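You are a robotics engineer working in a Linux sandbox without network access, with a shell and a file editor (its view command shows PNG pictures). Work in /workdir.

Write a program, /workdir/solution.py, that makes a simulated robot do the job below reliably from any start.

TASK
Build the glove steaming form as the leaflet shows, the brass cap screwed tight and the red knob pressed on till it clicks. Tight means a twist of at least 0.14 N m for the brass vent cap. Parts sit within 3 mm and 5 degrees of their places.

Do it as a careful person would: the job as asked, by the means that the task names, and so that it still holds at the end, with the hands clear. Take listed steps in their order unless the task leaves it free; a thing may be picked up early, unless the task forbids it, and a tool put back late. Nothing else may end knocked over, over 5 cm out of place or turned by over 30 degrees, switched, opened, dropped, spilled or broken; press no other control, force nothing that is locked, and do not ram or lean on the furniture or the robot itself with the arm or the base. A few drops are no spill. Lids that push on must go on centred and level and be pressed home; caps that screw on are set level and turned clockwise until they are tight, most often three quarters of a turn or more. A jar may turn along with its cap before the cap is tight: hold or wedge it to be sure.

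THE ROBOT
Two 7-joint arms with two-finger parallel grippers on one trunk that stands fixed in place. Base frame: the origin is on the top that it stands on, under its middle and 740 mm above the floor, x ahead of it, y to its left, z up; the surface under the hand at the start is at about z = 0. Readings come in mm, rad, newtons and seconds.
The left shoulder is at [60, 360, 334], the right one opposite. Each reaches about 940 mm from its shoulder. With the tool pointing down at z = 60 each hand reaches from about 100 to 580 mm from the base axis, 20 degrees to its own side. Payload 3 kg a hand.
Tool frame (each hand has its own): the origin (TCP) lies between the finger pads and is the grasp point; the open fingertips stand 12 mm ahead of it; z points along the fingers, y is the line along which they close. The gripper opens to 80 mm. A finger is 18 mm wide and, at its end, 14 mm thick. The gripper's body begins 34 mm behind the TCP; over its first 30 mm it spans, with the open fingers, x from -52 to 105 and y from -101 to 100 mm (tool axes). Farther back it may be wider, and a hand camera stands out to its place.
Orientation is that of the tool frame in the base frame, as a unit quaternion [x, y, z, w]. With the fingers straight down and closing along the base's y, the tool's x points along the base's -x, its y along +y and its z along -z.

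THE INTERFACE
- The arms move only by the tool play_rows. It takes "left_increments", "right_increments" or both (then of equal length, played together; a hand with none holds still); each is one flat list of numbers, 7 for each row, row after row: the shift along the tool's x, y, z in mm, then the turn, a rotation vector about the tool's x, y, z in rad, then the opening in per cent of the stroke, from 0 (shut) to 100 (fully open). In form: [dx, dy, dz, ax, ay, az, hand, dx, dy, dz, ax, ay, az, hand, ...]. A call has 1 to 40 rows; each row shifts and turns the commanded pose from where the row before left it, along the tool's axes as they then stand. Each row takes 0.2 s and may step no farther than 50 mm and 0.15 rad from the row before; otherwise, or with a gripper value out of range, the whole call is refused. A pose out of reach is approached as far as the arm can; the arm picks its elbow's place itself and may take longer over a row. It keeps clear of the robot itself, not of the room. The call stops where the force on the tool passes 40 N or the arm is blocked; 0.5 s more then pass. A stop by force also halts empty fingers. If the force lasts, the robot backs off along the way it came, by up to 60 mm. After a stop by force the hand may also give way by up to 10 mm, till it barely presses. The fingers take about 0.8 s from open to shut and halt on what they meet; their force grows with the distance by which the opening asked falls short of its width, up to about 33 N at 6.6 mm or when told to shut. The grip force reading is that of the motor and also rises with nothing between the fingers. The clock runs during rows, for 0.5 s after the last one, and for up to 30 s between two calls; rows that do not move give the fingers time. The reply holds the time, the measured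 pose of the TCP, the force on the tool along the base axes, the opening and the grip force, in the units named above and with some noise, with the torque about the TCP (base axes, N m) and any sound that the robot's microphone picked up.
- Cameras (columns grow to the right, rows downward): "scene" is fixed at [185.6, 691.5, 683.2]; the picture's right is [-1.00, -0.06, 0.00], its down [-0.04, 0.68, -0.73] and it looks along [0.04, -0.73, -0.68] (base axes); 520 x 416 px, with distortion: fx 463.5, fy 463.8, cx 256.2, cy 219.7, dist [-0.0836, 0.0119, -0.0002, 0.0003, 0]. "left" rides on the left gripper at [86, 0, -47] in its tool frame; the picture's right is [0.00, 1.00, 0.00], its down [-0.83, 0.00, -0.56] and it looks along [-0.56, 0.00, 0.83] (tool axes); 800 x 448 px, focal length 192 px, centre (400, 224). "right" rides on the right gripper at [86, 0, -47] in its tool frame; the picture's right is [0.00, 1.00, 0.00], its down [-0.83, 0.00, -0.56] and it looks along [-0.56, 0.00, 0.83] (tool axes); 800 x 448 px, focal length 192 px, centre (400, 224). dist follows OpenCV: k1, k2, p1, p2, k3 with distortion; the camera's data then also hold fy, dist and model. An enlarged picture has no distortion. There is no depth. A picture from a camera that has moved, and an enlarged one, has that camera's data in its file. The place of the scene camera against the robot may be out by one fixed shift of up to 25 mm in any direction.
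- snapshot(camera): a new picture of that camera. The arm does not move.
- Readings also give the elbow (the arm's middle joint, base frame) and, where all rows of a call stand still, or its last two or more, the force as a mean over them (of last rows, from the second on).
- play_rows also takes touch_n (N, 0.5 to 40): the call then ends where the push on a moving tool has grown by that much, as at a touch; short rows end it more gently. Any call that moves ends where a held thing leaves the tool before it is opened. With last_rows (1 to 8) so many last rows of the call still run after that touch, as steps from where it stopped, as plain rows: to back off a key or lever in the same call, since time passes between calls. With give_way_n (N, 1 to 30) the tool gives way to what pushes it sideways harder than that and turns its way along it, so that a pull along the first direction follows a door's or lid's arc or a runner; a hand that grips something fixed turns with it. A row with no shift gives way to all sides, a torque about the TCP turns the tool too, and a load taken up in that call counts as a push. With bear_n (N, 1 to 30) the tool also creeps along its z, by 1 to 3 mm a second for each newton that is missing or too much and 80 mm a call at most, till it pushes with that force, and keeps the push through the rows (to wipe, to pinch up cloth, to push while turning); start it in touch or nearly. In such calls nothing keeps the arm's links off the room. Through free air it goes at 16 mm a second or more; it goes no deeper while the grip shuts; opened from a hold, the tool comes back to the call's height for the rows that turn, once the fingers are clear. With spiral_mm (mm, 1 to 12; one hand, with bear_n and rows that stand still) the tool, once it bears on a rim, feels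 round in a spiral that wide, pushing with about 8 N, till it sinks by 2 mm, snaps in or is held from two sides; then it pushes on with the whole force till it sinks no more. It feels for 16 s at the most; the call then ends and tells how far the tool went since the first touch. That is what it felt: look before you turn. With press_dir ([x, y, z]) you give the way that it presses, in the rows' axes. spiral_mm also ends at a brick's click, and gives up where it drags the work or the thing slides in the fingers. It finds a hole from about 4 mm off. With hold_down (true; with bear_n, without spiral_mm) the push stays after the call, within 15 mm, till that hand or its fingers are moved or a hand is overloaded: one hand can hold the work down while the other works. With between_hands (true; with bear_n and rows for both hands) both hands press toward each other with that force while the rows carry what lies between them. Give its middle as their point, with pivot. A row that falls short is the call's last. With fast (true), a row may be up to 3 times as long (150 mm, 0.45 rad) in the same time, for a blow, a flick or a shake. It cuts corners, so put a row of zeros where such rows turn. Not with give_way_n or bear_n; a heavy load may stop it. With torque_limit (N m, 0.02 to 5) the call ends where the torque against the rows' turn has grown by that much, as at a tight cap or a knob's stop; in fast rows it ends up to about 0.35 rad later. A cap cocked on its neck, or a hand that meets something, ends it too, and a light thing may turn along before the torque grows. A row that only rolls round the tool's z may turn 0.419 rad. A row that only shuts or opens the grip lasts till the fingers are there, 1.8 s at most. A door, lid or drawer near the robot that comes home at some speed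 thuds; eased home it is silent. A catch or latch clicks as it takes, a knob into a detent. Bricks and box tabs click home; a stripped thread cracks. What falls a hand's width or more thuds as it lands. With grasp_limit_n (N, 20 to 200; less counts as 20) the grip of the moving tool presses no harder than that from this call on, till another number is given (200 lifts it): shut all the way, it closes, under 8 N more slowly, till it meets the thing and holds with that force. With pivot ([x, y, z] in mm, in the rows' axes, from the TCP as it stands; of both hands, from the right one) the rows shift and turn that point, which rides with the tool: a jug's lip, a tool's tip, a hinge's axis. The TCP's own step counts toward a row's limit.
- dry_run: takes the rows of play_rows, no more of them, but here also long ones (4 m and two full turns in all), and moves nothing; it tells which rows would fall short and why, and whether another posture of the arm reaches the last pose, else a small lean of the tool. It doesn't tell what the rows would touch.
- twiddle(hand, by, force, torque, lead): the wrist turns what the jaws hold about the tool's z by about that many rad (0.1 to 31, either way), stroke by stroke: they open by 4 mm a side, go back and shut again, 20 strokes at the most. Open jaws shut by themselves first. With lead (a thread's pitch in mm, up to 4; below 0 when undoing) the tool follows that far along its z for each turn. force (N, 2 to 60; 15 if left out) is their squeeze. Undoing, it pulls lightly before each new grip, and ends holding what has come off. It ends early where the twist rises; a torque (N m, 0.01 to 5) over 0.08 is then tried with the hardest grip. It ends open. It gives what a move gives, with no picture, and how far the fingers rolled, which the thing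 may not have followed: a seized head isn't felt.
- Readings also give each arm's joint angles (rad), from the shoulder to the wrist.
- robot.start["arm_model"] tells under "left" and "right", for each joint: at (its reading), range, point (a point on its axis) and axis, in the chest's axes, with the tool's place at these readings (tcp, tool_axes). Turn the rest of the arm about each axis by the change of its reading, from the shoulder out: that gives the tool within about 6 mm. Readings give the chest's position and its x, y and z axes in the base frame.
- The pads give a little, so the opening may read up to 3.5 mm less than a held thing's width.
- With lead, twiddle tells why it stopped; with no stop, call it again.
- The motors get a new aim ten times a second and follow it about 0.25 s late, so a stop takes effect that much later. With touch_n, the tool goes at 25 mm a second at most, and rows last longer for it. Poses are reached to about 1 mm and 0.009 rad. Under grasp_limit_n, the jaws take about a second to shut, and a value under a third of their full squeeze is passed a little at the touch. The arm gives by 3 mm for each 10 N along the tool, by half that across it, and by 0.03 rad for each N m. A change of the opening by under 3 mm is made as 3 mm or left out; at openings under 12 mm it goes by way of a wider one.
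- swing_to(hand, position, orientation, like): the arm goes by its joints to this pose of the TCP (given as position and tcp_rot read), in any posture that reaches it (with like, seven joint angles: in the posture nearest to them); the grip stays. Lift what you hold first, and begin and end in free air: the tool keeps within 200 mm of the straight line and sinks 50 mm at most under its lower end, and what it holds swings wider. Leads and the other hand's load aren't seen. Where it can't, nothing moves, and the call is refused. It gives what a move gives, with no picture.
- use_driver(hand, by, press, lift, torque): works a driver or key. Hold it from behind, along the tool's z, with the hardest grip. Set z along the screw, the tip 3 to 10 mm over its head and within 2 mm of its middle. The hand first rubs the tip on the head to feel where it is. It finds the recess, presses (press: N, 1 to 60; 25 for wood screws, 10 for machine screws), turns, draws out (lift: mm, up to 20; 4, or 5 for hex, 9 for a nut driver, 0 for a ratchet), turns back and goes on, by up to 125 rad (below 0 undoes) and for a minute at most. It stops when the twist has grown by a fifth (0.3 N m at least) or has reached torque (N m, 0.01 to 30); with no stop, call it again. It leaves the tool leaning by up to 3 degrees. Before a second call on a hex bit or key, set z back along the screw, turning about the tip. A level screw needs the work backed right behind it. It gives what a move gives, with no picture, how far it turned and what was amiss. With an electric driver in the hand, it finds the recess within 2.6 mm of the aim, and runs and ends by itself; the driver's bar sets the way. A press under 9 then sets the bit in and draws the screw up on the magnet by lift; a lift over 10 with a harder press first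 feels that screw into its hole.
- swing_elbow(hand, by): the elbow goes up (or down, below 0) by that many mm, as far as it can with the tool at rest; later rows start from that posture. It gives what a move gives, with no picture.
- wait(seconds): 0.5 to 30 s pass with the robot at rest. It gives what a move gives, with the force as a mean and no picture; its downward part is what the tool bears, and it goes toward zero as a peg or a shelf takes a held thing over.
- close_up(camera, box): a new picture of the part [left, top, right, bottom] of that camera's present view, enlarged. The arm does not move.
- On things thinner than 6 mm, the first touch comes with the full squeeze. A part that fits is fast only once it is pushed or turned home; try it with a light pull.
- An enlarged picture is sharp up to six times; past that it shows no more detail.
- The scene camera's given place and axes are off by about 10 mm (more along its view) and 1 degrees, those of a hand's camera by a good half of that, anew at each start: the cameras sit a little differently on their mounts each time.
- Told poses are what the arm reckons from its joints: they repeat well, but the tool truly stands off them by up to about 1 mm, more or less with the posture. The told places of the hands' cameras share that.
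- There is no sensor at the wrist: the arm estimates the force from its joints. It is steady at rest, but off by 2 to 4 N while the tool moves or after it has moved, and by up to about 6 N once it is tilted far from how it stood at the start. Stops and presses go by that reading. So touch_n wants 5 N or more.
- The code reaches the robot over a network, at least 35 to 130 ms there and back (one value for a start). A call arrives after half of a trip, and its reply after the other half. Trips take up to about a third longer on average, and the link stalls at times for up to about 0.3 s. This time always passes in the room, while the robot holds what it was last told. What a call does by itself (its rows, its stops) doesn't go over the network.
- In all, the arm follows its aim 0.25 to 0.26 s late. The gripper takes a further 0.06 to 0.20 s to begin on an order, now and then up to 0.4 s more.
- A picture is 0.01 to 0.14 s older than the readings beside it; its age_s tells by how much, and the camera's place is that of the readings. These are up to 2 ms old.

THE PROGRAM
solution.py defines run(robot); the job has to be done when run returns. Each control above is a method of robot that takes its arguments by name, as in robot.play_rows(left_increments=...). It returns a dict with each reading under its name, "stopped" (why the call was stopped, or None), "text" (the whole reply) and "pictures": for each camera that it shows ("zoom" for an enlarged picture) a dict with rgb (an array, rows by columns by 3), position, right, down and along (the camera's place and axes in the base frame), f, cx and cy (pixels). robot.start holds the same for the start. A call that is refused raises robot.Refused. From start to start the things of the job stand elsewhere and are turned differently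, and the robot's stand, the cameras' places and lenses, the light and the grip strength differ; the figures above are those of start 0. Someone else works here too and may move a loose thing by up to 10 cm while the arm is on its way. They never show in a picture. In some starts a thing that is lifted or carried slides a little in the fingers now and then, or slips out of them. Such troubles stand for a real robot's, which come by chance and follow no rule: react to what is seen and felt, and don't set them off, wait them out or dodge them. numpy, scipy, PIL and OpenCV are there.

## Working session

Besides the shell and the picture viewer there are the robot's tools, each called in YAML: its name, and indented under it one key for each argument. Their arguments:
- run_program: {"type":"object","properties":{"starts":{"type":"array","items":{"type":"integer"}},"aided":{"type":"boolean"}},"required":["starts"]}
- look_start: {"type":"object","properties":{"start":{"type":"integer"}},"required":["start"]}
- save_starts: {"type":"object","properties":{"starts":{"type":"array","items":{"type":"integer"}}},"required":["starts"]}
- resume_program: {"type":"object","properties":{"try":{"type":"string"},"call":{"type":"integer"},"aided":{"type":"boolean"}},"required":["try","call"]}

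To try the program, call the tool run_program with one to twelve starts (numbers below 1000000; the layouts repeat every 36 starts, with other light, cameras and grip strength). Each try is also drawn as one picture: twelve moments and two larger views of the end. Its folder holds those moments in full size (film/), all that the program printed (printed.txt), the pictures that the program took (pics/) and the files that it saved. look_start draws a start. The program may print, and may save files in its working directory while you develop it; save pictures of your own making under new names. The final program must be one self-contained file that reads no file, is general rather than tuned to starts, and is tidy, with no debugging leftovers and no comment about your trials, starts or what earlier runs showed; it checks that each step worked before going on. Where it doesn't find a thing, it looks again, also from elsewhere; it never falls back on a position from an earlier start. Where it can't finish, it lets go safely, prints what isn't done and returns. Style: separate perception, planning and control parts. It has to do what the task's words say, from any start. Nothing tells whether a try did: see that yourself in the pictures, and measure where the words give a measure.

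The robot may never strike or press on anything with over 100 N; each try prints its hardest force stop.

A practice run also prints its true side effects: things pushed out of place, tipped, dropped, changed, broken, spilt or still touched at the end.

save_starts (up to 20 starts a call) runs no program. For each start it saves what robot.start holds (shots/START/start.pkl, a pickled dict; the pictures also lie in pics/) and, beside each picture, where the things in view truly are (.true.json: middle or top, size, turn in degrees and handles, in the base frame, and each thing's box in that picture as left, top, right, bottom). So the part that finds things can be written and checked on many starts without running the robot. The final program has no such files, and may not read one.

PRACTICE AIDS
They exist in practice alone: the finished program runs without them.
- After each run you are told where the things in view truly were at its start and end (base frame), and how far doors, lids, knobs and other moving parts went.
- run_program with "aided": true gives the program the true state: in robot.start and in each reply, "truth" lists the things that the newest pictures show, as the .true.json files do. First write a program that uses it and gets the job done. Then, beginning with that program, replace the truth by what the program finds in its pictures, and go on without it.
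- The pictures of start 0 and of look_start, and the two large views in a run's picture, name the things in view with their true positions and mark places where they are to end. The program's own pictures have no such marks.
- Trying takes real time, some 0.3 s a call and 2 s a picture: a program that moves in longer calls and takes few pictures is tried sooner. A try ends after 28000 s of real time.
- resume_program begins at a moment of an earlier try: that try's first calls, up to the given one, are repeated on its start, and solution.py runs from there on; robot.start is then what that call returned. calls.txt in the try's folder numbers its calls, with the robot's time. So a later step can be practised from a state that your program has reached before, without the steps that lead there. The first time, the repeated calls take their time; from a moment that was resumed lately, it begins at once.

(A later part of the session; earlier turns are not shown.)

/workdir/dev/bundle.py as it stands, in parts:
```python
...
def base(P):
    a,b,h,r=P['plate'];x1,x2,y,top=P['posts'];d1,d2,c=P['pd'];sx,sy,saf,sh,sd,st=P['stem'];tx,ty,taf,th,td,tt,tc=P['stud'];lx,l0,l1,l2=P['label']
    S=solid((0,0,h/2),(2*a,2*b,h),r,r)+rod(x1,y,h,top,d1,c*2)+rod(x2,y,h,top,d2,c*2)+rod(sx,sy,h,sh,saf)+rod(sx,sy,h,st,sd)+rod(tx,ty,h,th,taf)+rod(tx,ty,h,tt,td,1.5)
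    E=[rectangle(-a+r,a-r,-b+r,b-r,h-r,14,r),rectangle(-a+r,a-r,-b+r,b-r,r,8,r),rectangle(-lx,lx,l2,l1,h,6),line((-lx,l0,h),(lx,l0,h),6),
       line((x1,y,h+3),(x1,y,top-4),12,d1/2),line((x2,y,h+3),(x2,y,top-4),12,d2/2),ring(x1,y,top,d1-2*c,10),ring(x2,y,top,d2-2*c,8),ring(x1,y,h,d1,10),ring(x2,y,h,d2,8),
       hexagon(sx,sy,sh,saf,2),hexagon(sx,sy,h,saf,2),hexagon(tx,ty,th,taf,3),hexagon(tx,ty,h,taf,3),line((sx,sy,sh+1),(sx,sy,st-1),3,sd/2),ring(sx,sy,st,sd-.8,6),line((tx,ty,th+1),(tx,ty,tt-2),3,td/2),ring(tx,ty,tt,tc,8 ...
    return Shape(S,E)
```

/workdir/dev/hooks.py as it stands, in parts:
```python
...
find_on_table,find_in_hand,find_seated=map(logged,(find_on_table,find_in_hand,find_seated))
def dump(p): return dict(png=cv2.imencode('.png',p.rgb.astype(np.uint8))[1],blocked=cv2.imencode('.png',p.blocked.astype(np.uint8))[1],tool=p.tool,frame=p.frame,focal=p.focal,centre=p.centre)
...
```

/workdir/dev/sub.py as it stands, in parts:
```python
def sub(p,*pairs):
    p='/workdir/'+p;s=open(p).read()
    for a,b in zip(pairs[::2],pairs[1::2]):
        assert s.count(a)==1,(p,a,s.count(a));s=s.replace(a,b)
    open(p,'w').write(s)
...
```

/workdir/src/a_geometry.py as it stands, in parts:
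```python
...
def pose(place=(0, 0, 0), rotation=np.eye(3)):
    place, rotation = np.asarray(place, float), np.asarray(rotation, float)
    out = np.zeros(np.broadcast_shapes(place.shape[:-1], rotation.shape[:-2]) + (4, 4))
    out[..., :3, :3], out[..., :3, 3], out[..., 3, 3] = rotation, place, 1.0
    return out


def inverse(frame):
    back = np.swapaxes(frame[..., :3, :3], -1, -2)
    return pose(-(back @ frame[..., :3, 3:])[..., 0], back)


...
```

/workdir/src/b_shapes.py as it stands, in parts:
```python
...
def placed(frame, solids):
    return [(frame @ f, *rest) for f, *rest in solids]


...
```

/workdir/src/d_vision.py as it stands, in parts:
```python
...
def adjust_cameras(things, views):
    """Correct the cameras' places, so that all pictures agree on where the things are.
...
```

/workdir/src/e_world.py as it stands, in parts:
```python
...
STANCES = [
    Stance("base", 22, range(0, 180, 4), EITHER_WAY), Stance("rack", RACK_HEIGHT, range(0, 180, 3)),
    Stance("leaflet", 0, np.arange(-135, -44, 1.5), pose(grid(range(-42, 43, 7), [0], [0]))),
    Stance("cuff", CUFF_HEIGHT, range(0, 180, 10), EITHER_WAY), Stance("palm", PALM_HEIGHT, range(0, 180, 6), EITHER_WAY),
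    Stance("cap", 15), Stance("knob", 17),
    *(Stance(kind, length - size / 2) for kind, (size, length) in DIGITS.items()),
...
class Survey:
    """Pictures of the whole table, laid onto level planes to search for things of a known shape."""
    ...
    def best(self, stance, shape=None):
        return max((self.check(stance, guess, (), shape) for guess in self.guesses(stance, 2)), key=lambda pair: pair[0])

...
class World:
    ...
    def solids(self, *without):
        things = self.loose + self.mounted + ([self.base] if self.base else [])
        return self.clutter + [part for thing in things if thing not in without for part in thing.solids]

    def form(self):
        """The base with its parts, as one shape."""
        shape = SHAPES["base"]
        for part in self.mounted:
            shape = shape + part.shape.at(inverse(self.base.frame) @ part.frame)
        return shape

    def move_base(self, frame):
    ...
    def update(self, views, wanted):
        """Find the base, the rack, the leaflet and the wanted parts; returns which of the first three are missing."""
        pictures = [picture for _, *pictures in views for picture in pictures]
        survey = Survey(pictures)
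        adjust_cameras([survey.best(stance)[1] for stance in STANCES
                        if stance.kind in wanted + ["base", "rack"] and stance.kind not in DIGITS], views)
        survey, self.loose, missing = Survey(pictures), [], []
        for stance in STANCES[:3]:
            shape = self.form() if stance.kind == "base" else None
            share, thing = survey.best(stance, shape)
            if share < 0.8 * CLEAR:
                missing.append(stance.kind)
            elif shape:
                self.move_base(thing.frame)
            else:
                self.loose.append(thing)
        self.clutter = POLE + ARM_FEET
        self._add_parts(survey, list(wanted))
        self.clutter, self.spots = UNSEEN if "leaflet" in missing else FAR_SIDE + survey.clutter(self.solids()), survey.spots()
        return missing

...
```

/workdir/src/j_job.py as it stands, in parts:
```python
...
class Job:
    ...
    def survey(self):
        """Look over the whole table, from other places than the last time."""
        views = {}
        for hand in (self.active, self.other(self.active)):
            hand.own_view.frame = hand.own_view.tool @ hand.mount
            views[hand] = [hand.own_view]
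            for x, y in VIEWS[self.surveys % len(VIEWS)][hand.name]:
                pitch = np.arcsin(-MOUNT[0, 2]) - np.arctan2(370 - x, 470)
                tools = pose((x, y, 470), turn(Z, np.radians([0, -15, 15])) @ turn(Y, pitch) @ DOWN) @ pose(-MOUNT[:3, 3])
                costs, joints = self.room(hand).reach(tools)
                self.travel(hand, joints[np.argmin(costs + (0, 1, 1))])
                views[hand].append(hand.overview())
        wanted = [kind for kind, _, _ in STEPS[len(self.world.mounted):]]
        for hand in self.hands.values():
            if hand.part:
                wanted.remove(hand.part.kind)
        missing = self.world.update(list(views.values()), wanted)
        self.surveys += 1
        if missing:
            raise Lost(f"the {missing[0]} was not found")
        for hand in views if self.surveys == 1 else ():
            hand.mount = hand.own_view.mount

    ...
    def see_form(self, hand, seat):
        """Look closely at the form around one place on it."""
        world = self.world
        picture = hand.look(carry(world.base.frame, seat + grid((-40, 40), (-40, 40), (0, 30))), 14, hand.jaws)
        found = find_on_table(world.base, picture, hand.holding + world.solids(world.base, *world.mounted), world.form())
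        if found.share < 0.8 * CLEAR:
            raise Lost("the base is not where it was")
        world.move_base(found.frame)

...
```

```bash
cd /workdir; cat src/h_grasps.py src/i_control.py; cat solution.py dev/env.py dev/hooks.py dev/log.sh
```

```text
# =============================================================================
# Planning: grips, and where to take and to set a part
# =============================================================================

PAD_MIDDLE = 3.0            # how far the middle of the pads lies ahead of the TCP
FINGERTIP = 12.0            # how far the fingertips stand ahead of the TCP
HOVER = 60.0                # the height above a grip from which the hand goes straight down
SPINS = np.radians(np.arange(0, 360, 15))
STROKES = np.radians((80, 55, 35))     # how far the wrist may turn the cap at a time


class Grip:
    """A way to hold a part: the tool's pose in the part's frame, the width held and how awkward it is."""

    def __init__(self, tool, width, cost=0.0, play=18.0):
        self.tool, self.width, self.cost, self.opening = tool, width, cost, min(width + play, 80.0)


def grips_for(kind, upright):
    """All grips for a kind of part. A tilt above zero has the camera on top."""
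    def grip(point, width, tilt, spin=0, cost=0.0, play=18.0, roll=0):
        axes = turn(Z, np.radians(spin)) @ turn(Y, np.radians(tilt)) @ DOWN @ turn(Z, np.radians(roll))
        cost += (abs(tilt) / 45 + 0.6) * (tilt != 0) + 0.2 * (tilt < 0)
        return Grip(pose(point, axes) @ pose((0, 0, -PAD_MIDDLE)), width, cost, play)

    tilts = (0, 15, -15, 30, -30, 45, -45, 60, -60)
    if kind in DIGITS and upright:
        size, length = DIGITS[kind]
        grips = [grip((0, 0, length - depth), size, tilt, cost=cost) for depth, cost in ((26, 0), (17, 0.4))
                 for tilt in tilts + (52, -52, 75, 90)]
    elif kind in DIGITS:
        size, length = DIGITS[kind]

        def above_table(tilt):
            corner = 9 * (abs(np.sin(np.radians(tilt))) + abs(np.cos(np.radians(tilt))))
            return np.sign(tilt) * (corner + 3 - size / 2)

        grips = [grip((above_table(tilt), 0, length - depth), size, tilt, cost=cost, play=play)
                 for depth, cost, play in ((24, 0, 18), (17, 0.8, 10), (42, 1.5, 10))
                 for tilt in (37, 45, 60, 75, 90, 110, 130, -52, -60, -75, -90, -110, -125)]
        if length < 72:
            grips += [grip((above_table(90), 0, length / 2), length, 90, cost=4, roll=roll) for roll in (90, -90)]
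    elif kind in ("cap", "knob"):
        size, low = (28, 11.5) if kind == "cap" else (32, 12.5)
        grips = [grip((0, 0, low + rise), size, tilt, cost=rise / 3) for rise in (0, 2.5, 5, 8)
                 for tilt in tilts + (37, -37, 53) if rise < 3 or abs(tilt) > 20]
        grips += [grip((4.5 * np.sign(tilt), 0, low + rise), size, tilt, cost=2 + rise / 3, play=12) for rise in (3.5, 6)
                  for tilt in (30, 37, 45, 50, 55, -30, -35)]
    elif kind == "cuff":
        grips = [grip((x, 0, 40.5), 32, tilt, spin, cost) for x, cost in ((0, 0), (-12, 2), (12, 2))
                 for tilt in tilts for spin in (0, 180)]
        grips += [grip((0, 0, 40.5), 64, tilt, spin, 2.5) for tilt in tilts for spin in (90, 270)]
    else:
        grips = [grip((x, 0, z), 24, tilt, spin, cost) for x, z, cost in ((-4, 66, 0), (-22, 66, 1), (16, 66, 1), (-4, 75, 1))
                 for tilt in tilts for spin in (0, 180)]
    return grips


GRIPS = {(kind, upright): grips_for(kind, upright) for kind, _, _ in STEPS for upright in (True, False)}


def spun(thing, frame):
    """The poses that a part may have at a place: a round one may be turned at will."""
    return frame @ pose(rotation=turn(Z, SPINS)) if thing.round else frame[None]


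class Station:
    """Where a hand works: the tool's pose, the part's pose, and the posture from which it comes down by the rise."""

    def __init__(self, cost=np.inf, tool=None, part=None, rise=0.0, joints=None, stroke=0.0):
        self.cost, self.tool, self.part, self.rise, self.joints, self.stroke = cost, tool, part, rise, joints, stroke


def best_station(room, thing, frames, grip, opening, rise, sight, near=None, stroke=0.0):
    """The best of the part's poses at which the hand can come down by the rise, open, shut and go up again.

    sight gives a height above the station, and a point that the camera should see from there."""
    tools, cost = frames @ grip.tool, np.zeros(len(frames))
    own = placed(frames[0], thing.shape.solids)
    turns = [tools @ pose(rotation=turn(Z, angle)) for angle in np.linspace(0, stroke, 10)[1:] if stroke]
    lifts = [shifted(tools, (0, 0, height)) for height in np.linspace(0, rise, int(rise / 18) + 2)]
    for each in lifts + turns:
        able = np.isfinite(cost)
        jaws = np.minimum(room.jaw_gap(each[able], opening), room.jaw_gap(each[able], grip.width) + 1)
        body = room.body_gap(each[able], own)
        cost[able] = np.maximum(cost[able], 1.5 * crowding(jaws - 0.7, 5) + 3 * crowding(body - 1.5, 10))
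    able = np.flatnonzero(np.isfinite(cost))
    if not len(able):
        return Station()
    cost[able] += room.blindness(carry(tools[able], MOUNT[:3, 3]) + (0, 0, sight[0]), sight[1])
    moves = [each[able] for each in [lifts[len(lifts) // 2], tools] + turns[2::3]]
    strain, joints = room.reach(lifts[-1][able], moves, near)
    best = np.argmin(cost[able] + strain)
    return Station(cost[able][best] + strain[best], tools[able][best], frames[able][best], rise, joints[best], stroke)


def pick_station(room, thing, grip, near=None):
    return best_station(room, thing, spun(thing, thing.frame), grip, grip.opening, HOVER, (HOVER, thing.middle), near)


def place_station(room, thing, grip, goal, near=None):
    opening = min(grip.width + 12, grip.opening)
    sight = (goal.travel + 4, goal.frame[:3, 3] + (0, 0, goal.travel + 6))
    return best_station(room, thing, spun(thing, goal.frame), grip, opening, goal.travel + 35, sight, near)


def screw_station(room, cap, near):
    """From where to turn the cap, and by how much at a time."""
    grip = Grip(pose((0, 0, 15.5), DOWN), 28.0, play=12.0)
    stations = [best_station(room, cap, spun(cap, cap.frame), grip, grip.opening, 45.0, (45.0, cap.middle), near, stroke)
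                for stroke in STROKES]
    for station, stroke in zip(stations, STROKES):
        station.cost += 2.0 / stroke
    return min(stations, key=lambda station: station.cost)


def press_station(room, thing, near):
    """From where to press on the top of a part with the shut fingertips."""
    grip = Grip(pose((0, 0, thing.shape.height + FINGERTIP), DOWN), 0.0)
    return best_station(room, thing, spun(thing, thing.frame), grip, 0.0, 45.0, (45.0, thing.middle), near)


class Goal:
    """Where a part is to go, how deep it slides in, and whether that is its place on the form."""

    def __init__(self, frame, travel=0.0, final=False):
        self.frame, self.travel, self.final = frame, travel, final


class Transfer:
    """One hand's plan to take a part and set it at a goal."""

    def __init__(self, cost=np.inf, hand=None, grip=None, pick=None, place=None, goal=None):
        self.cost, self.hand, self.grip, self.pick, self.place, self.goal = cost, hand, grip, pick, place, goal


class Planner:
    """Finds how to bring one part to its place: at once, or by way of a free spot on the table."""

    def __init__(self, rooms, thing, spots, handicap, banned):
        self.rooms, self.thing, self.rests = rooms, thing, resting_places(rooms[HANDS[0]], thing, spots)
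        self.choices = sorted(((grip.cost + handicap[hand], hand, grip) for hand in rooms for grip in GRIPS[thing.kind, thing.upright]
                               if (hand, grip) not in banned), key=lambda choice: choice[0])
        self._picks = {}

    def pick(self, hand, grip):
        if (hand, grip) not in self._picks:
            self._picks[hand, grip] = pick_station(self.rooms[hand], self.thing, grip)
        return self._picks[hand, grip]

    def direct(self, goal, limit=np.inf):
        """The cheapest transfer by either hand that costs less than the limit."""
        best = Transfer(limit)
        for cost, hand, grip in self.choices:
            if cost + 0.3 < best.cost and cost + self.pick(hand, grip).cost < best.cost:
                pick = self.pick(hand, grip)
                place = place_station(self.rooms[hand], self.thing, grip, goal, pick.joints)
                if cost + pick.cost + place.cost < best.cost:
                    best = Transfer(cost + pick.cost + place.cost, hand, grip, pick, place, goal)
        return best

    def aside(self):
        """A transfer to any free spot."""
        plans = [self.direct(Goal(frame), 12.0) for frame in self.rests[::3]]
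        return min(plans, key=lambda plan: plan.cost)

    def plan(self, goal):
        best = self.direct(goal)
        if best.cost < 8:
            return best
        usable = [choice for choice in self.choices if self.pick(*choice[1:]).cost < np.inf]
        ending = [(grip.cost + place_station(room, self.thing, grip, goal).cost, hand, grip)
                  for hand, room in self.rooms.items() for grip in GRIPS[self.thing.kind, self.thing.kind not in DIGITS]]
        ending = sorted((choice for choice in ending if choice[0] < np.inf), key=lambda choice: choice[0])
        self.choices, total = usable, best.cost
        for frame in self.rests if usable and ending else ():
            moved = Thing(self.thing.kind, frame)
            second = min(cost + pick_station(self.rooms[hand], moved, grip).cost for cost, hand, grip in ending[:24])
            first = self.direct(Goal(frame), 2 * (total - second - 3) if second < np.inf else 0.0)
            if first.hand:
                best, total = first, first.cost / 2 + second + 3
        return best


def resting_places(room, thing, spots, count=3):
    """Poses for a part at the most open spots of the table."""
    room_at = np.minimum(*(distance(room.solids[1:] + ARM_FEET, spots + (0, 0, z), 150.0) + z / 2 for z in (0, 50)))
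    merit = room_at - 0.08 * np.linalg.norm(spots - (320, 0, 15), axis=1)
    rest = lying(thing.kind) if thing.kind in DIGITS else np.eye(4)
    frames = []
    for _ in range(count):
        spot = spots[merit.argmax()]
        merit[np.linalg.norm(spots - spot, axis=1) < 110] = -np.inf
        frames += [pose((*spot[:2], 0), turn(Z, angle)) @ rest for angle in SPINS[::24 if thing.kind in ("cap", "knob") else 3]]
    return frames


# =============================================================================
# Control: one arm
# =============================================================================

DETAIL = 4.5                # pixels for each mm, at most, in a close look


class Trouble(Exception):
    """A step that did not work."""


class Lost(Trouble):
    """A thing that is not where it was last seen."""


class Hand:
    """The readings, moves and camera of one arm."""

    def __init__(self, robot, name):
        self.robot, self.name, self.mount = robot, name, MOUNT
        self.arm = Kinematics(robot.start, name)
        self.part = self.grip = None                    # what the hand holds, and how
        self.own_view = None                            # the camera's picture of the open fingers
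        self._note(robot.start)
        self.order = min(100.0, self.width / 0.8)       # the opening last asked for, in per cent

    def _note(self, reply):
        self.tool = pose(reply[self.name + "_position"], Rotation.from_quat(reply[self.name + "_tcp_rot"]).as_matrix())
        self.joints = np.array(reply[self.name + "_joint angles"])
        self.width = reply[self.name + "_grip_width"]
        self.twist = reply[self.name + "_torque"][2]
        self.stopped, self.heard = reply.get("stopped"), str(reply.get("heard", ""))
        return not self.stopped

    @property
    def held(self):
        """The pose of the part in the hand."""
        return self.tool @ inverse(self.grip.tool)

    @property
    def load(self):
        return load_spheres(self.part.shape, inverse(self.grip.tool)) if self.part else NO_LOAD

    @property
    def jaws(self):
        return placed(self.tool, jaw_solids(self.width))

    @property
    def holding(self):
        """The solids of the part in the hand."""
        return placed(self.held, self.part.shape.solids) if self.part else []

    def _flat(self, steps):
        return {self.name + "_increments": [float(value) for step in steps for value in (*step, self.order)]}

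    def play(self, steps, **options):
        """Play rows; False if they were stopped."""
        return all(self._note(self.robot.play_rows(**self._flat(steps[first:first + 40]), **options))
                   for first in range(0, len(steps), 40))

    def _steps(self, targets, pace, spin=0.12):
        steps, here = [], self.tool
        for target in targets:
            whole = difference(here, target)
            count = int(max(np.linalg.norm(whole[:3]) / pace, np.linalg.norm(whole[3:5]) / 0.08, abs(whole[5]) / spin)) + 1
            for there in between(here, target, np.arange(1, count + 1) / count):
                steps.append(difference(here, there))
                here = there
        return steps

    def try_move(self, *targets, pace=25.0, spin=0.12, **options):
        """Go along straight lines through the tool poses, by so many mm a row; False if the move was stopped."""
        return self.play(self._steps(targets, pace, spin), **options)

    def move(self, *targets, **options):
        if not self.try_move(*targets, **options):
            raise Trouble(f"the {self.name} hand was stopped: {self.stopped}")

    def settle(self, target):
        """Go to a tool pose as exactly as the arm can."""
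        for _ in range(3):
            self.move(target, pace=15.0)
            if np.linalg.norm(difference(self.tool, target) * (1, 1, 1, 50, 50, 50)) < 0.4:
                break

    def rise(self, height, **options):
        self.move(shifted(self.tool, (0, 0, height)), **options)

    def twiddle(self, angle):
        """One clockwise stroke on a cap; False if it met the twist of a tight one."""
        free = self._note(self.robot.twiddle(hand=self.name, by=float(angle), force=15, torque=0.2, lead=1.5))
        self.order = self.width / 0.8
        return free

    def bear(self, force, **options):
        """Press straight down with a force."""
        return self.play([np.zeros(6)] * 8, bear_n=force, press_dir=(-self.tool[2, :3]).tolist(), **options)

    def can_reach(self, *targets):
        return "every row is in reach" in self.robot.dry_run(**self._flat(self._steps(targets, 20.0)))["text"]

    def open_to(self, width, **options):
        self.order = float(np.clip(width / 0.8, 0, 100))
        self.play([np.zeros(6)], **options)

    def shut(self, force=200):
        self.open_to(0, grasp_limit_n=force)

    def swing(self, joints, halvings=2):
        """Go to a posture. Where the robot refuses the swing, go half way first, and the last piece by rows."""
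        tool = self.arm.forward(joints)
        try:
            if not self._note(self.robot.swing_to(hand=self.name, position=tool[:3, 3].tolist(), like=joints.tolist(),
                                                  orientation=Rotation.from_matrix(tool[:3, :3]).as_quat().tolist())):
                raise Trouble(f"the {self.name} arm was stopped: {self.stopped}")
        except self.robot.Refused:
            if halvings:
                self.swing((self.joints + joints) / 2, halvings - 1)
                self.swing(joints, halvings - 1)
            else:
                self.move(*self.arm.forward(np.linspace(self.joints, joints, 5)[1:]))

    def wait(self, seconds=0.5):
        self._note(self.robot.wait(seconds=seconds))

    def _shot(self, left, top, zoom):
        width, height = WIDTH / zoom, HEIGHT / zoom
        left, top = float(np.clip(left, 0, WIDTH - width)), float(np.clip(top, 0, HEIGHT - height))
        return self.robot.close_up(camera=self.name, box=[left, top, left + width, top + height])["pictures"]["zoom"]

    def overview(self):
        """Four enlarged pictures of what lies beyond the fingers, joined into one."""
        zoom = 3.5
        shots = [[self._shot(WIDTH / 2 + column * WIDTH / zoom, 52 + row * HEIGHT / zoom, zoom) for column in (-1, 0)]
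                 for row in (0, 1)]
        rgb = join(*(join(left["rgb"], right["rgb"], 1) for left, right in shots), 0)
        return Picture({**shots[0][0], "rgb": rgb}, self.tool[:3, 3], self.mount, self.jaws + self.holding)

    def look(self, points, border, near=()):
        """An enlarged picture of these points, with at least so many mm around them."""
        local = carry(inverse(self.tool @ self.mount), np.atleast_2d(points))
        depth = np.maximum(local[:, 2:], 30.0)
        pixels, around = local[:, :2] / depth * FOCAL + (WIDTH / 2, HEIGHT / 2), border * FOCAL / depth
        low, high = np.maximum((pixels - around).min(0), 0), np.minimum((pixels + around).max(0), (WIDTH, HEIGHT))
        zoom = np.clip(min(*(WIDTH, HEIGHT) / np.maximum(high - low, 1), DETAIL * depth.mean() / FOCAL), 1.0, 6.0)
        return Picture(self._shot(*(low + high - np.array((WIDTH, HEIGHT)) / zoom) / 2, zoom), self.tool[:3, 3], self.mount, near)

    def calibrate(self):
        """Find the camera's true place on the tool; False if the fingers did not show clearly."""
        self.own_view = Picture(self._shot(210, 235, 2.1), self.tool[:3, 3], MOUNT)
        found = find_mount(self.own_view, self.width)
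        self.mount = inverse(found.frame) @ self.own_view.frame
        return found.share > 0.75
USE_TRUTH=True
exec(open('/workdir/dev/env.py').read());exec(open('/workdir/dev/truth.py').read());exec(compile(open('/workdir/dev/hooks.py').read(),'hooks','exec'))
import sys,glob,pickle,time,os
sys.path.insert(0,'/workdir/dev')
for _f in sorted(glob.glob('/workdir/src/*.py')): exec(compile(open(_f).read(),_f,'exec'))
from mont import mont
np.set_printoptions(precision=2,suppress=True,linewidth=170)
def overlay(pic,shape,frame,others=(),scale=1.0,im=None):
    if im is None: im=cv2.resize(pic.rgb[...,::-1].astype(np.uint8),None,fx=scale,fy=scale,interpolation=cv2.INTER_CUBIC)
    pts,tan=visible_edges(shape,frame,pic,others)
    if not len(pts): return im
    px,n=pic.across(carry(frame,pts),tan@frame[:3,:3].T)
    d,w=find_edges(pic,px,n,2)
    for p,dd,ww in zip(px,d,w):
        cv2.circle(im,tuple(np.round(((p+.5)*scale-.5)*8).astype(int)),10,(0,255,0) if abs(dd)<1.3 and ww>.3 else (255,0,255),-1,cv2.LINE_AA,3)
    return im
def load_pic(d):
    p=Picture.__new__(Picture);rgb=cv2.imdecode(d['png'],1)
    Picture.__init__(p,dict(right=X,down=Y,along=Z,f=d['focal'],cx=d['centre'][0]+.5,cy=d['centre'][1]+.5,rgb=rgb),np.zeros(3),np.eye(4));p.tool,p.frame=d['tool'],d['frame']
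    if 'blocked' in d: p.blocked=cv2.imdecode(d['blocked'],0)>0
    return p
def load_fit(run,n):
    o=pickle.load(open(f'/workdir/runs/{run}/s{n:03d}.pkl','rb'));o['shape']=Shape(o['shape'][0],[o['shape'][1]]);o['pic']=load_pic(o['pic']);return o
# dev-only logging around the real program
import traceback,functools
DEG=np.array([1,1,1,57.3,57.3,57.3]);ST={'t':0,'n':0,'truth':{}}
_note=Hand._note
def note(s,r):
    ST['t']=r['time'];ST['F']=r[s.name+'_force'];ok=_note(s,r)
    if s.stopped and 'as much as was asked' not in s.stopped or 'heard' in r['text']: print(f"    t={r['time']:.0f} {s.name[0]} {s.tool[:3,3].round()} F={ST['F']} w={s.width} heard={s.heard!r}",(s.stopped or '')[:90])
    return ok
Hand._note=note
_search=search
def search(shape,frame,axes,picture,steps,spread,others):
    f=_search(shape,frame,axes,picture,steps,spread,others);f.o=dict(shape=(shape.solids,shape.edges),frame=frame,axes=axes,steps=steps,spread=spread,others=others);return f
def logged(fn):
    def g(thing,*a):
        f=fn(thing,*a);who=sys._getframe(1).f_code.co_name
        if who=='adjust_cameras': return f
        frame,pic=a[:2] if who=='see_held' else (thing.frame,a[0]);axes=f.o['axes'];ST['n']+=1
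        d=difference(axes,f.frame@inverse(frame)@axes)*DEG
        print(f"    #{ST['n']} {who[4:]} {' '.join(f'{v:.1f}' for v in d)} s{f.share:.2f} n{f.count}")
        pickle.dump({**f.o,'frame':frame,'kind':thing.kind,'who':who,'found':f.frame,'share':f.share,'pic':dump(pic)},open(f"s{ST['n']:03d}.pkl",'wb'));return f
    return g
find_on_table,find_in_hand,find_seated=map(logged,(find_on_table,find_in_hand,find_seated))
def dump(p): return dict(png=cv2.imencode('.png',p.rgb.astype(np.uint8))[1],blocked=cv2.imencode('.png',p.blocked.astype(np.uint8))[1],tool=p.tool,frame=p.frame,focal=p.focal,centre=p.centre)
def trace(cls,name,fmt=lambda r,*a:''):
    f=getattr(cls,name)
    @functools.wraps(f)
    def g(*a,**k):
        t=time.process_time();t0=ST['t'];r=f(*a,**k);print(f"t={t0:.0f}..{ST['t']:.0f} cpu {time.process_time()-t:.1f} {name}",fmt(r,*a));return r
    setattr(cls,name,g)
tilt=lambda g:f'{np.degrees(np.arctan2(np.hypot(*g.tool[2,:2])*np.sign(g.tool[2,0]),-g.tool[2,2])):.0f}'
trace(Job,'plan',lambda r,*a:f'== {r[0].kind} {r[1].hand} tilt {tilt(r[1].grip)} cost {r[1].cost:.1f} final {r[1].goal.final}')
trace(Job,'pick',lambda r,j,*a:f'{r} w={j.active.width}');trace(Job,'lower',lambda r,*a:f'proud {r:.1f}');trace(Job,'screw');trace(Job,'press',lambda r,*a:r);trace(Job,'survey');trace(Job,'set_aside')
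trace(Job,'see_seated',lambda r,j,h,p,s:f'{p.kind} {r:.1f}')
trace(Hand,'calibrate',lambda r,h:f'{r} {difference(MOUNT,h.mount)*DEG}')
_swing=Hand.swing
def swing(s,j,halvings=2):
    if halvings==1: print('    swing refused',end=' ')
    return _swing(s,j,halvings)
Hand.swing=swing
_can=Hand.can_reach
def can_reach(s,*T):
    ok=_can(s,*T)
    if not ok: print('    noreach',T[-1][:3,3],T[-1][:3,0],s.joints,s.robot.dry_run(**s._flat(s._steps(T,20.)))['text'][:200])
    return ok
Hand.can_reach=can_reach
_open=Hand.open_to
def open_to(s,w,**o):
    a=s.twist;_open(s,w,**o)
    if w==40: print(f'tw{a-s.twist:.2f}',end=' ')
Hand.open_to=open_to
_shot=Hand._shot
def shot(s,l,t,z):
    if not ST.get('aided'): return _shot(s,l,t,z)
    class R:
        def close_up(_,**k):
            r=rob.close_up(**k)
            for x in r['truth']: ST['truth'][x['name'],tuple(x['centre'])]=x
            return r
    rob=s.robot;s.robot=R()
    try: return _shot(s,l,t,z)
    finally: s.robot=rob
Hand._shot=shot
_survey=Job.survey
def survey(j): ST['truth']={};_survey(j)
Job.survey=survey
_update=World.update
def update(w,views,wanted):
    pictures=[p for v in views for p in v[1:]]
    ST['sv']=ST.get('sv',0)+1;T=list(ST['truth'].values())
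    pickle.dump(dict(pics=[(dump(p),None) for p in pictures],truth=T,close=[(dump(v[0]),len(v)-1) for v in views],wanted=wanted,base=w.base and w.base.frame,mounted=[(t.kind,t.frame) for t in w.mounted]),open(f"survey{ST['sv']}.pkl",'wb'))
    m=_update(w,views,wanted);left=list(wanted);tr=from_truth(T)[0];err=[]
    for t in w.loose+([w.base] if w.base else []):
        if t.kind in left: left.remove(t.kind)
        e=min([np.linalg.norm(x.middle-t.middle) for x in tr if x.kind==t.kind],default=0)
        if e>4+6*(t.kind=='leaflet'): err.append(f'{t.kind} e{e:.0f}')
    if left+m+err: print('  SURVEY missing',left+m,err)
    return m
World.update=update
_run=run
def run(robot):
    ST['aided']='truth' in robot.start;keep=sys.stdout;sys.stdout=open('log.txt','w',buffering=1)
    try: _run(robot)
    except Exception: print(traceback.format_exc()[-1500:]);print('EXC',file=keep)
    finally: sys.stdout=keep
    L=open('log.txt').read().split('\n');print(' / '.join(l[l.find('Trying')+14:][:60] if 'Trying' in l else l[:150] for l in L if 'Trying' in l or l.startswith(('Stopped','The '))))
#!/bin/bash
# short view of a run's log: only poor or large fits, and the steps
python - "$@" <<'PY'
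import sys,re
for d in sys.argv[1:]:
    out=[]
    for l in open(f'/workdir/runs/{d}/log.txt'):
        l=l.rstrip();m=re.search(r'#(\d+) (\w*) (.*) s([\d.]+) n(\d+)',l)
        if m:
            v=[abs(float(x)) for x in m[3].split()]
            if float(m[4])<.62 or max(v)>2.2: out.append(l.strip())
            elif l.startswith('tw'): out.append(l.split('#')[0].strip())
        elif re.search(r'calibrate True|pick True|see_seated \w.* -?[01]\.|lower proud -?0\.',l): continue
        else: out.append(re.sub(r't=(\d+)\.\.(\d+) cpu [\d.]+ ',r'@\2 ',l.strip()).replace('final True','').replace('plan == ','\n  ').replace(' finger',''))
    print('##',d,' | '.join(out)[:3500])
PY
```

```bash
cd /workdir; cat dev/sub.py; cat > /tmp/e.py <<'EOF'
import sys;sys.path.insert(0,'/workdir/dev')
from sub import *
sub('src/e_world.py','''    def form(self):
        """The base with its parts, as one shape."""
        shape = SHAPES["base"]
        for part in self.mounted:
            shape = shape + part.shape.at(inverse(self.base.frame) @ part.frame)
        return shape
''','''    def form(self, count=None):
        """The base with its parts, or with the first so many of them, as one shape."""
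        shape = SHAPES["base"]
        for part in self.mounted[:count]:
            shape = shape + part.shape.at(inverse(self.base.frame) @ part.frame)
        return shape
''','''        survey = Survey(pictures)
        adjust_cameras([survey.best(stance)[1] for stance in STANCES
                        if stance.kind in wanted + ["base", "rack"] and stance.kind not in DIGITS], views)
        survey, self.loose, missing = Survey(pictures), [], []
''','''        if len(wanted) == len(STEPS):       # only the full table has landmarks enough to check the cameras by
            survey = Survey(pictures)
            adjust_cameras([survey.best(stance)[1] for stance in STANCES if stance.kind not in (*DIGITS, "leaflet")], views)
        survey, self.loose, missing = Survey(pictures), [], []
''')
sub('src/j_job.py','''        for hand in views if self.surveys == 1 else ():
''','''        for hand in views:
''','''        found = find_on_table(world.base, picture, hand.holding + world.solids(world.base, *world.mounted), world.form())
''','''        unsure = [each for part in world.mounted[self.done:] for rise in (0, 10) for each in placed(pose(rise * Z), part.solids)]
        hiding = hand.holding + unsure + world.solids(world.base, *world.mounted)
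        found = find_on_table(world.base, picture, hiding, world.form(self.done))
''')
sub('dev/hooks.py','''    if left+m+err: print''','''    pickle.dump(dict(loose=[(t.kind,t.frame) for t in w.loose],base=w.base and w.base.frame,clutter=w.clutter,spots=w.spots,mounted=len(w.mounted)),open(f"world{ST['sv']}.pkl",'wb'))
    if left+m+err: print''')
EOF
python /tmp/e.py; cat dev/sv.py dev/truth.py; ls runs/025_start9 | head -80 | tr '\n' ' '; du -sh runs; df -h /workdir | tail -1
```

```text
def sub(p,*pairs):
    p='/workdir/'+p;s=open(p).read()
    for a,b in zip(pairs[::2],pairs[1::2]):
        assert s.count(a)==1,(p,a,s.count(a));s=s.replace(a,b)
    open(p,'w').write(s)
def cut(p,a,b,new):
    p='/workdir/'+p;s=open(p).read();i=s.index(a);j=s.index(b,i) if b else len(s);open(p,'w').write(s[:i]+new+s[j:])
def load_survey(run,n=1):
    o=pickle.load(open(f'/workdir/runs/{run}/survey{n}.pkl','rb'));P=[]
    for d,s in o['pics']:
        if s is not None:
            a=cv2.imdecode(d['png'],1);d['png']=cv2.imencode('.png',join(join(a[:448,:800],a[:448,800:],1),join(a[448:,:800],a[448:,800:],1),0))[1]
        p=load_pic(d)
        p.blocked=p.cover(s) if s is not None else cv2.imdecode(d['blocked'],0)>0
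        P.append(p)
    o['pics']=P;return o
import json
def load_views(run,o):
    V=[]
    if 'close' in o: return [(load_pic(d),o['pics'][2*k:2*k+2]) for k,(d,n) in enumerate(o['close'])]
    for n,sel in((3,lambda p:p.eye[1]>-100),(4,lambda p:p.eye[1]<=-100)):
        P=[p for p in o['pics'] if sel(p)];j=json.load(open(f'/workdir/runs/{run}/pics/{n:03d}_zoom.json'));j['rgb']=cv2.imread(f'/workdir/runs/{run}/pics/{n:03d}_zoom.png')[...,::-1].copy()
        V.append((Picture(j,np.zeros(3),P[0].mount),P))
    return V
def adjust(run,o):
    S=Survey(o['pics']);U=[S.best(st)[1] for st in STANCES[:7] if st.kind in o['wanted']+['base','rack']];adjust_cameras(U,[[c]+P for c,P in load_views(run,o)])
KIND={'glove form base':'base','cuff block':'cuff','palm plate':'palm','valve knob':'knob','brass vent cap':'cap','thick thumb':'thumb','finger rack':'rack'}
def from_truth(T):
    things=[];clutter=[]
    for t in T:
        k=KIND.get(t['name'],t['name']);F=pose([*t['centre'][:2],t['foot_top_z'][0]*(t['foot_top_z'][0]>2)],turn(Z,np.radians(t['yaw'])))
        if k not in SHAPES: clutter+=solid(t['centre'],t['size'],rotation=F[:3,:3]);continue
        if k=='palm': F=F@pose([13,0,0])
        if t['tilt']>80: F=F@pose([0,0,t['size'][0]/2],turn(Z,1.5*np.pi)@turn(Y,np.pi/2))@pose([0,0,-t['size'][2]/2])
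        things.append(Thing(k,F))
    return things,clutter
calls.txt film film.png log.txt pics printed.txt s001.pkl s002.pkl s003.pkl s004.pkl s005.pkl s006.pkl s007.pkl s008.pkl s009.pkl s010.pkl s011.pkl s012.pkl s013.pkl s014.pkl s015.pkl s016.pkl s017.pkl s018.pkl s019.pkl s020.pkl s021.pkl s022.pkl s023.pkl s024.pkl s025.pkl s026.pkl s027.pkl s028.pkl s029.pkl s030.pkl s031.pkl s032.pkl s033.pkl s034.pkl s035.pkl s036.pkl s037.pkl solution.py survey1.pkl survey2.pkl survey3.pkl survey4.pkl 1.5G	runs
/dev/vda        252G  3.0G   79G   4% /
```

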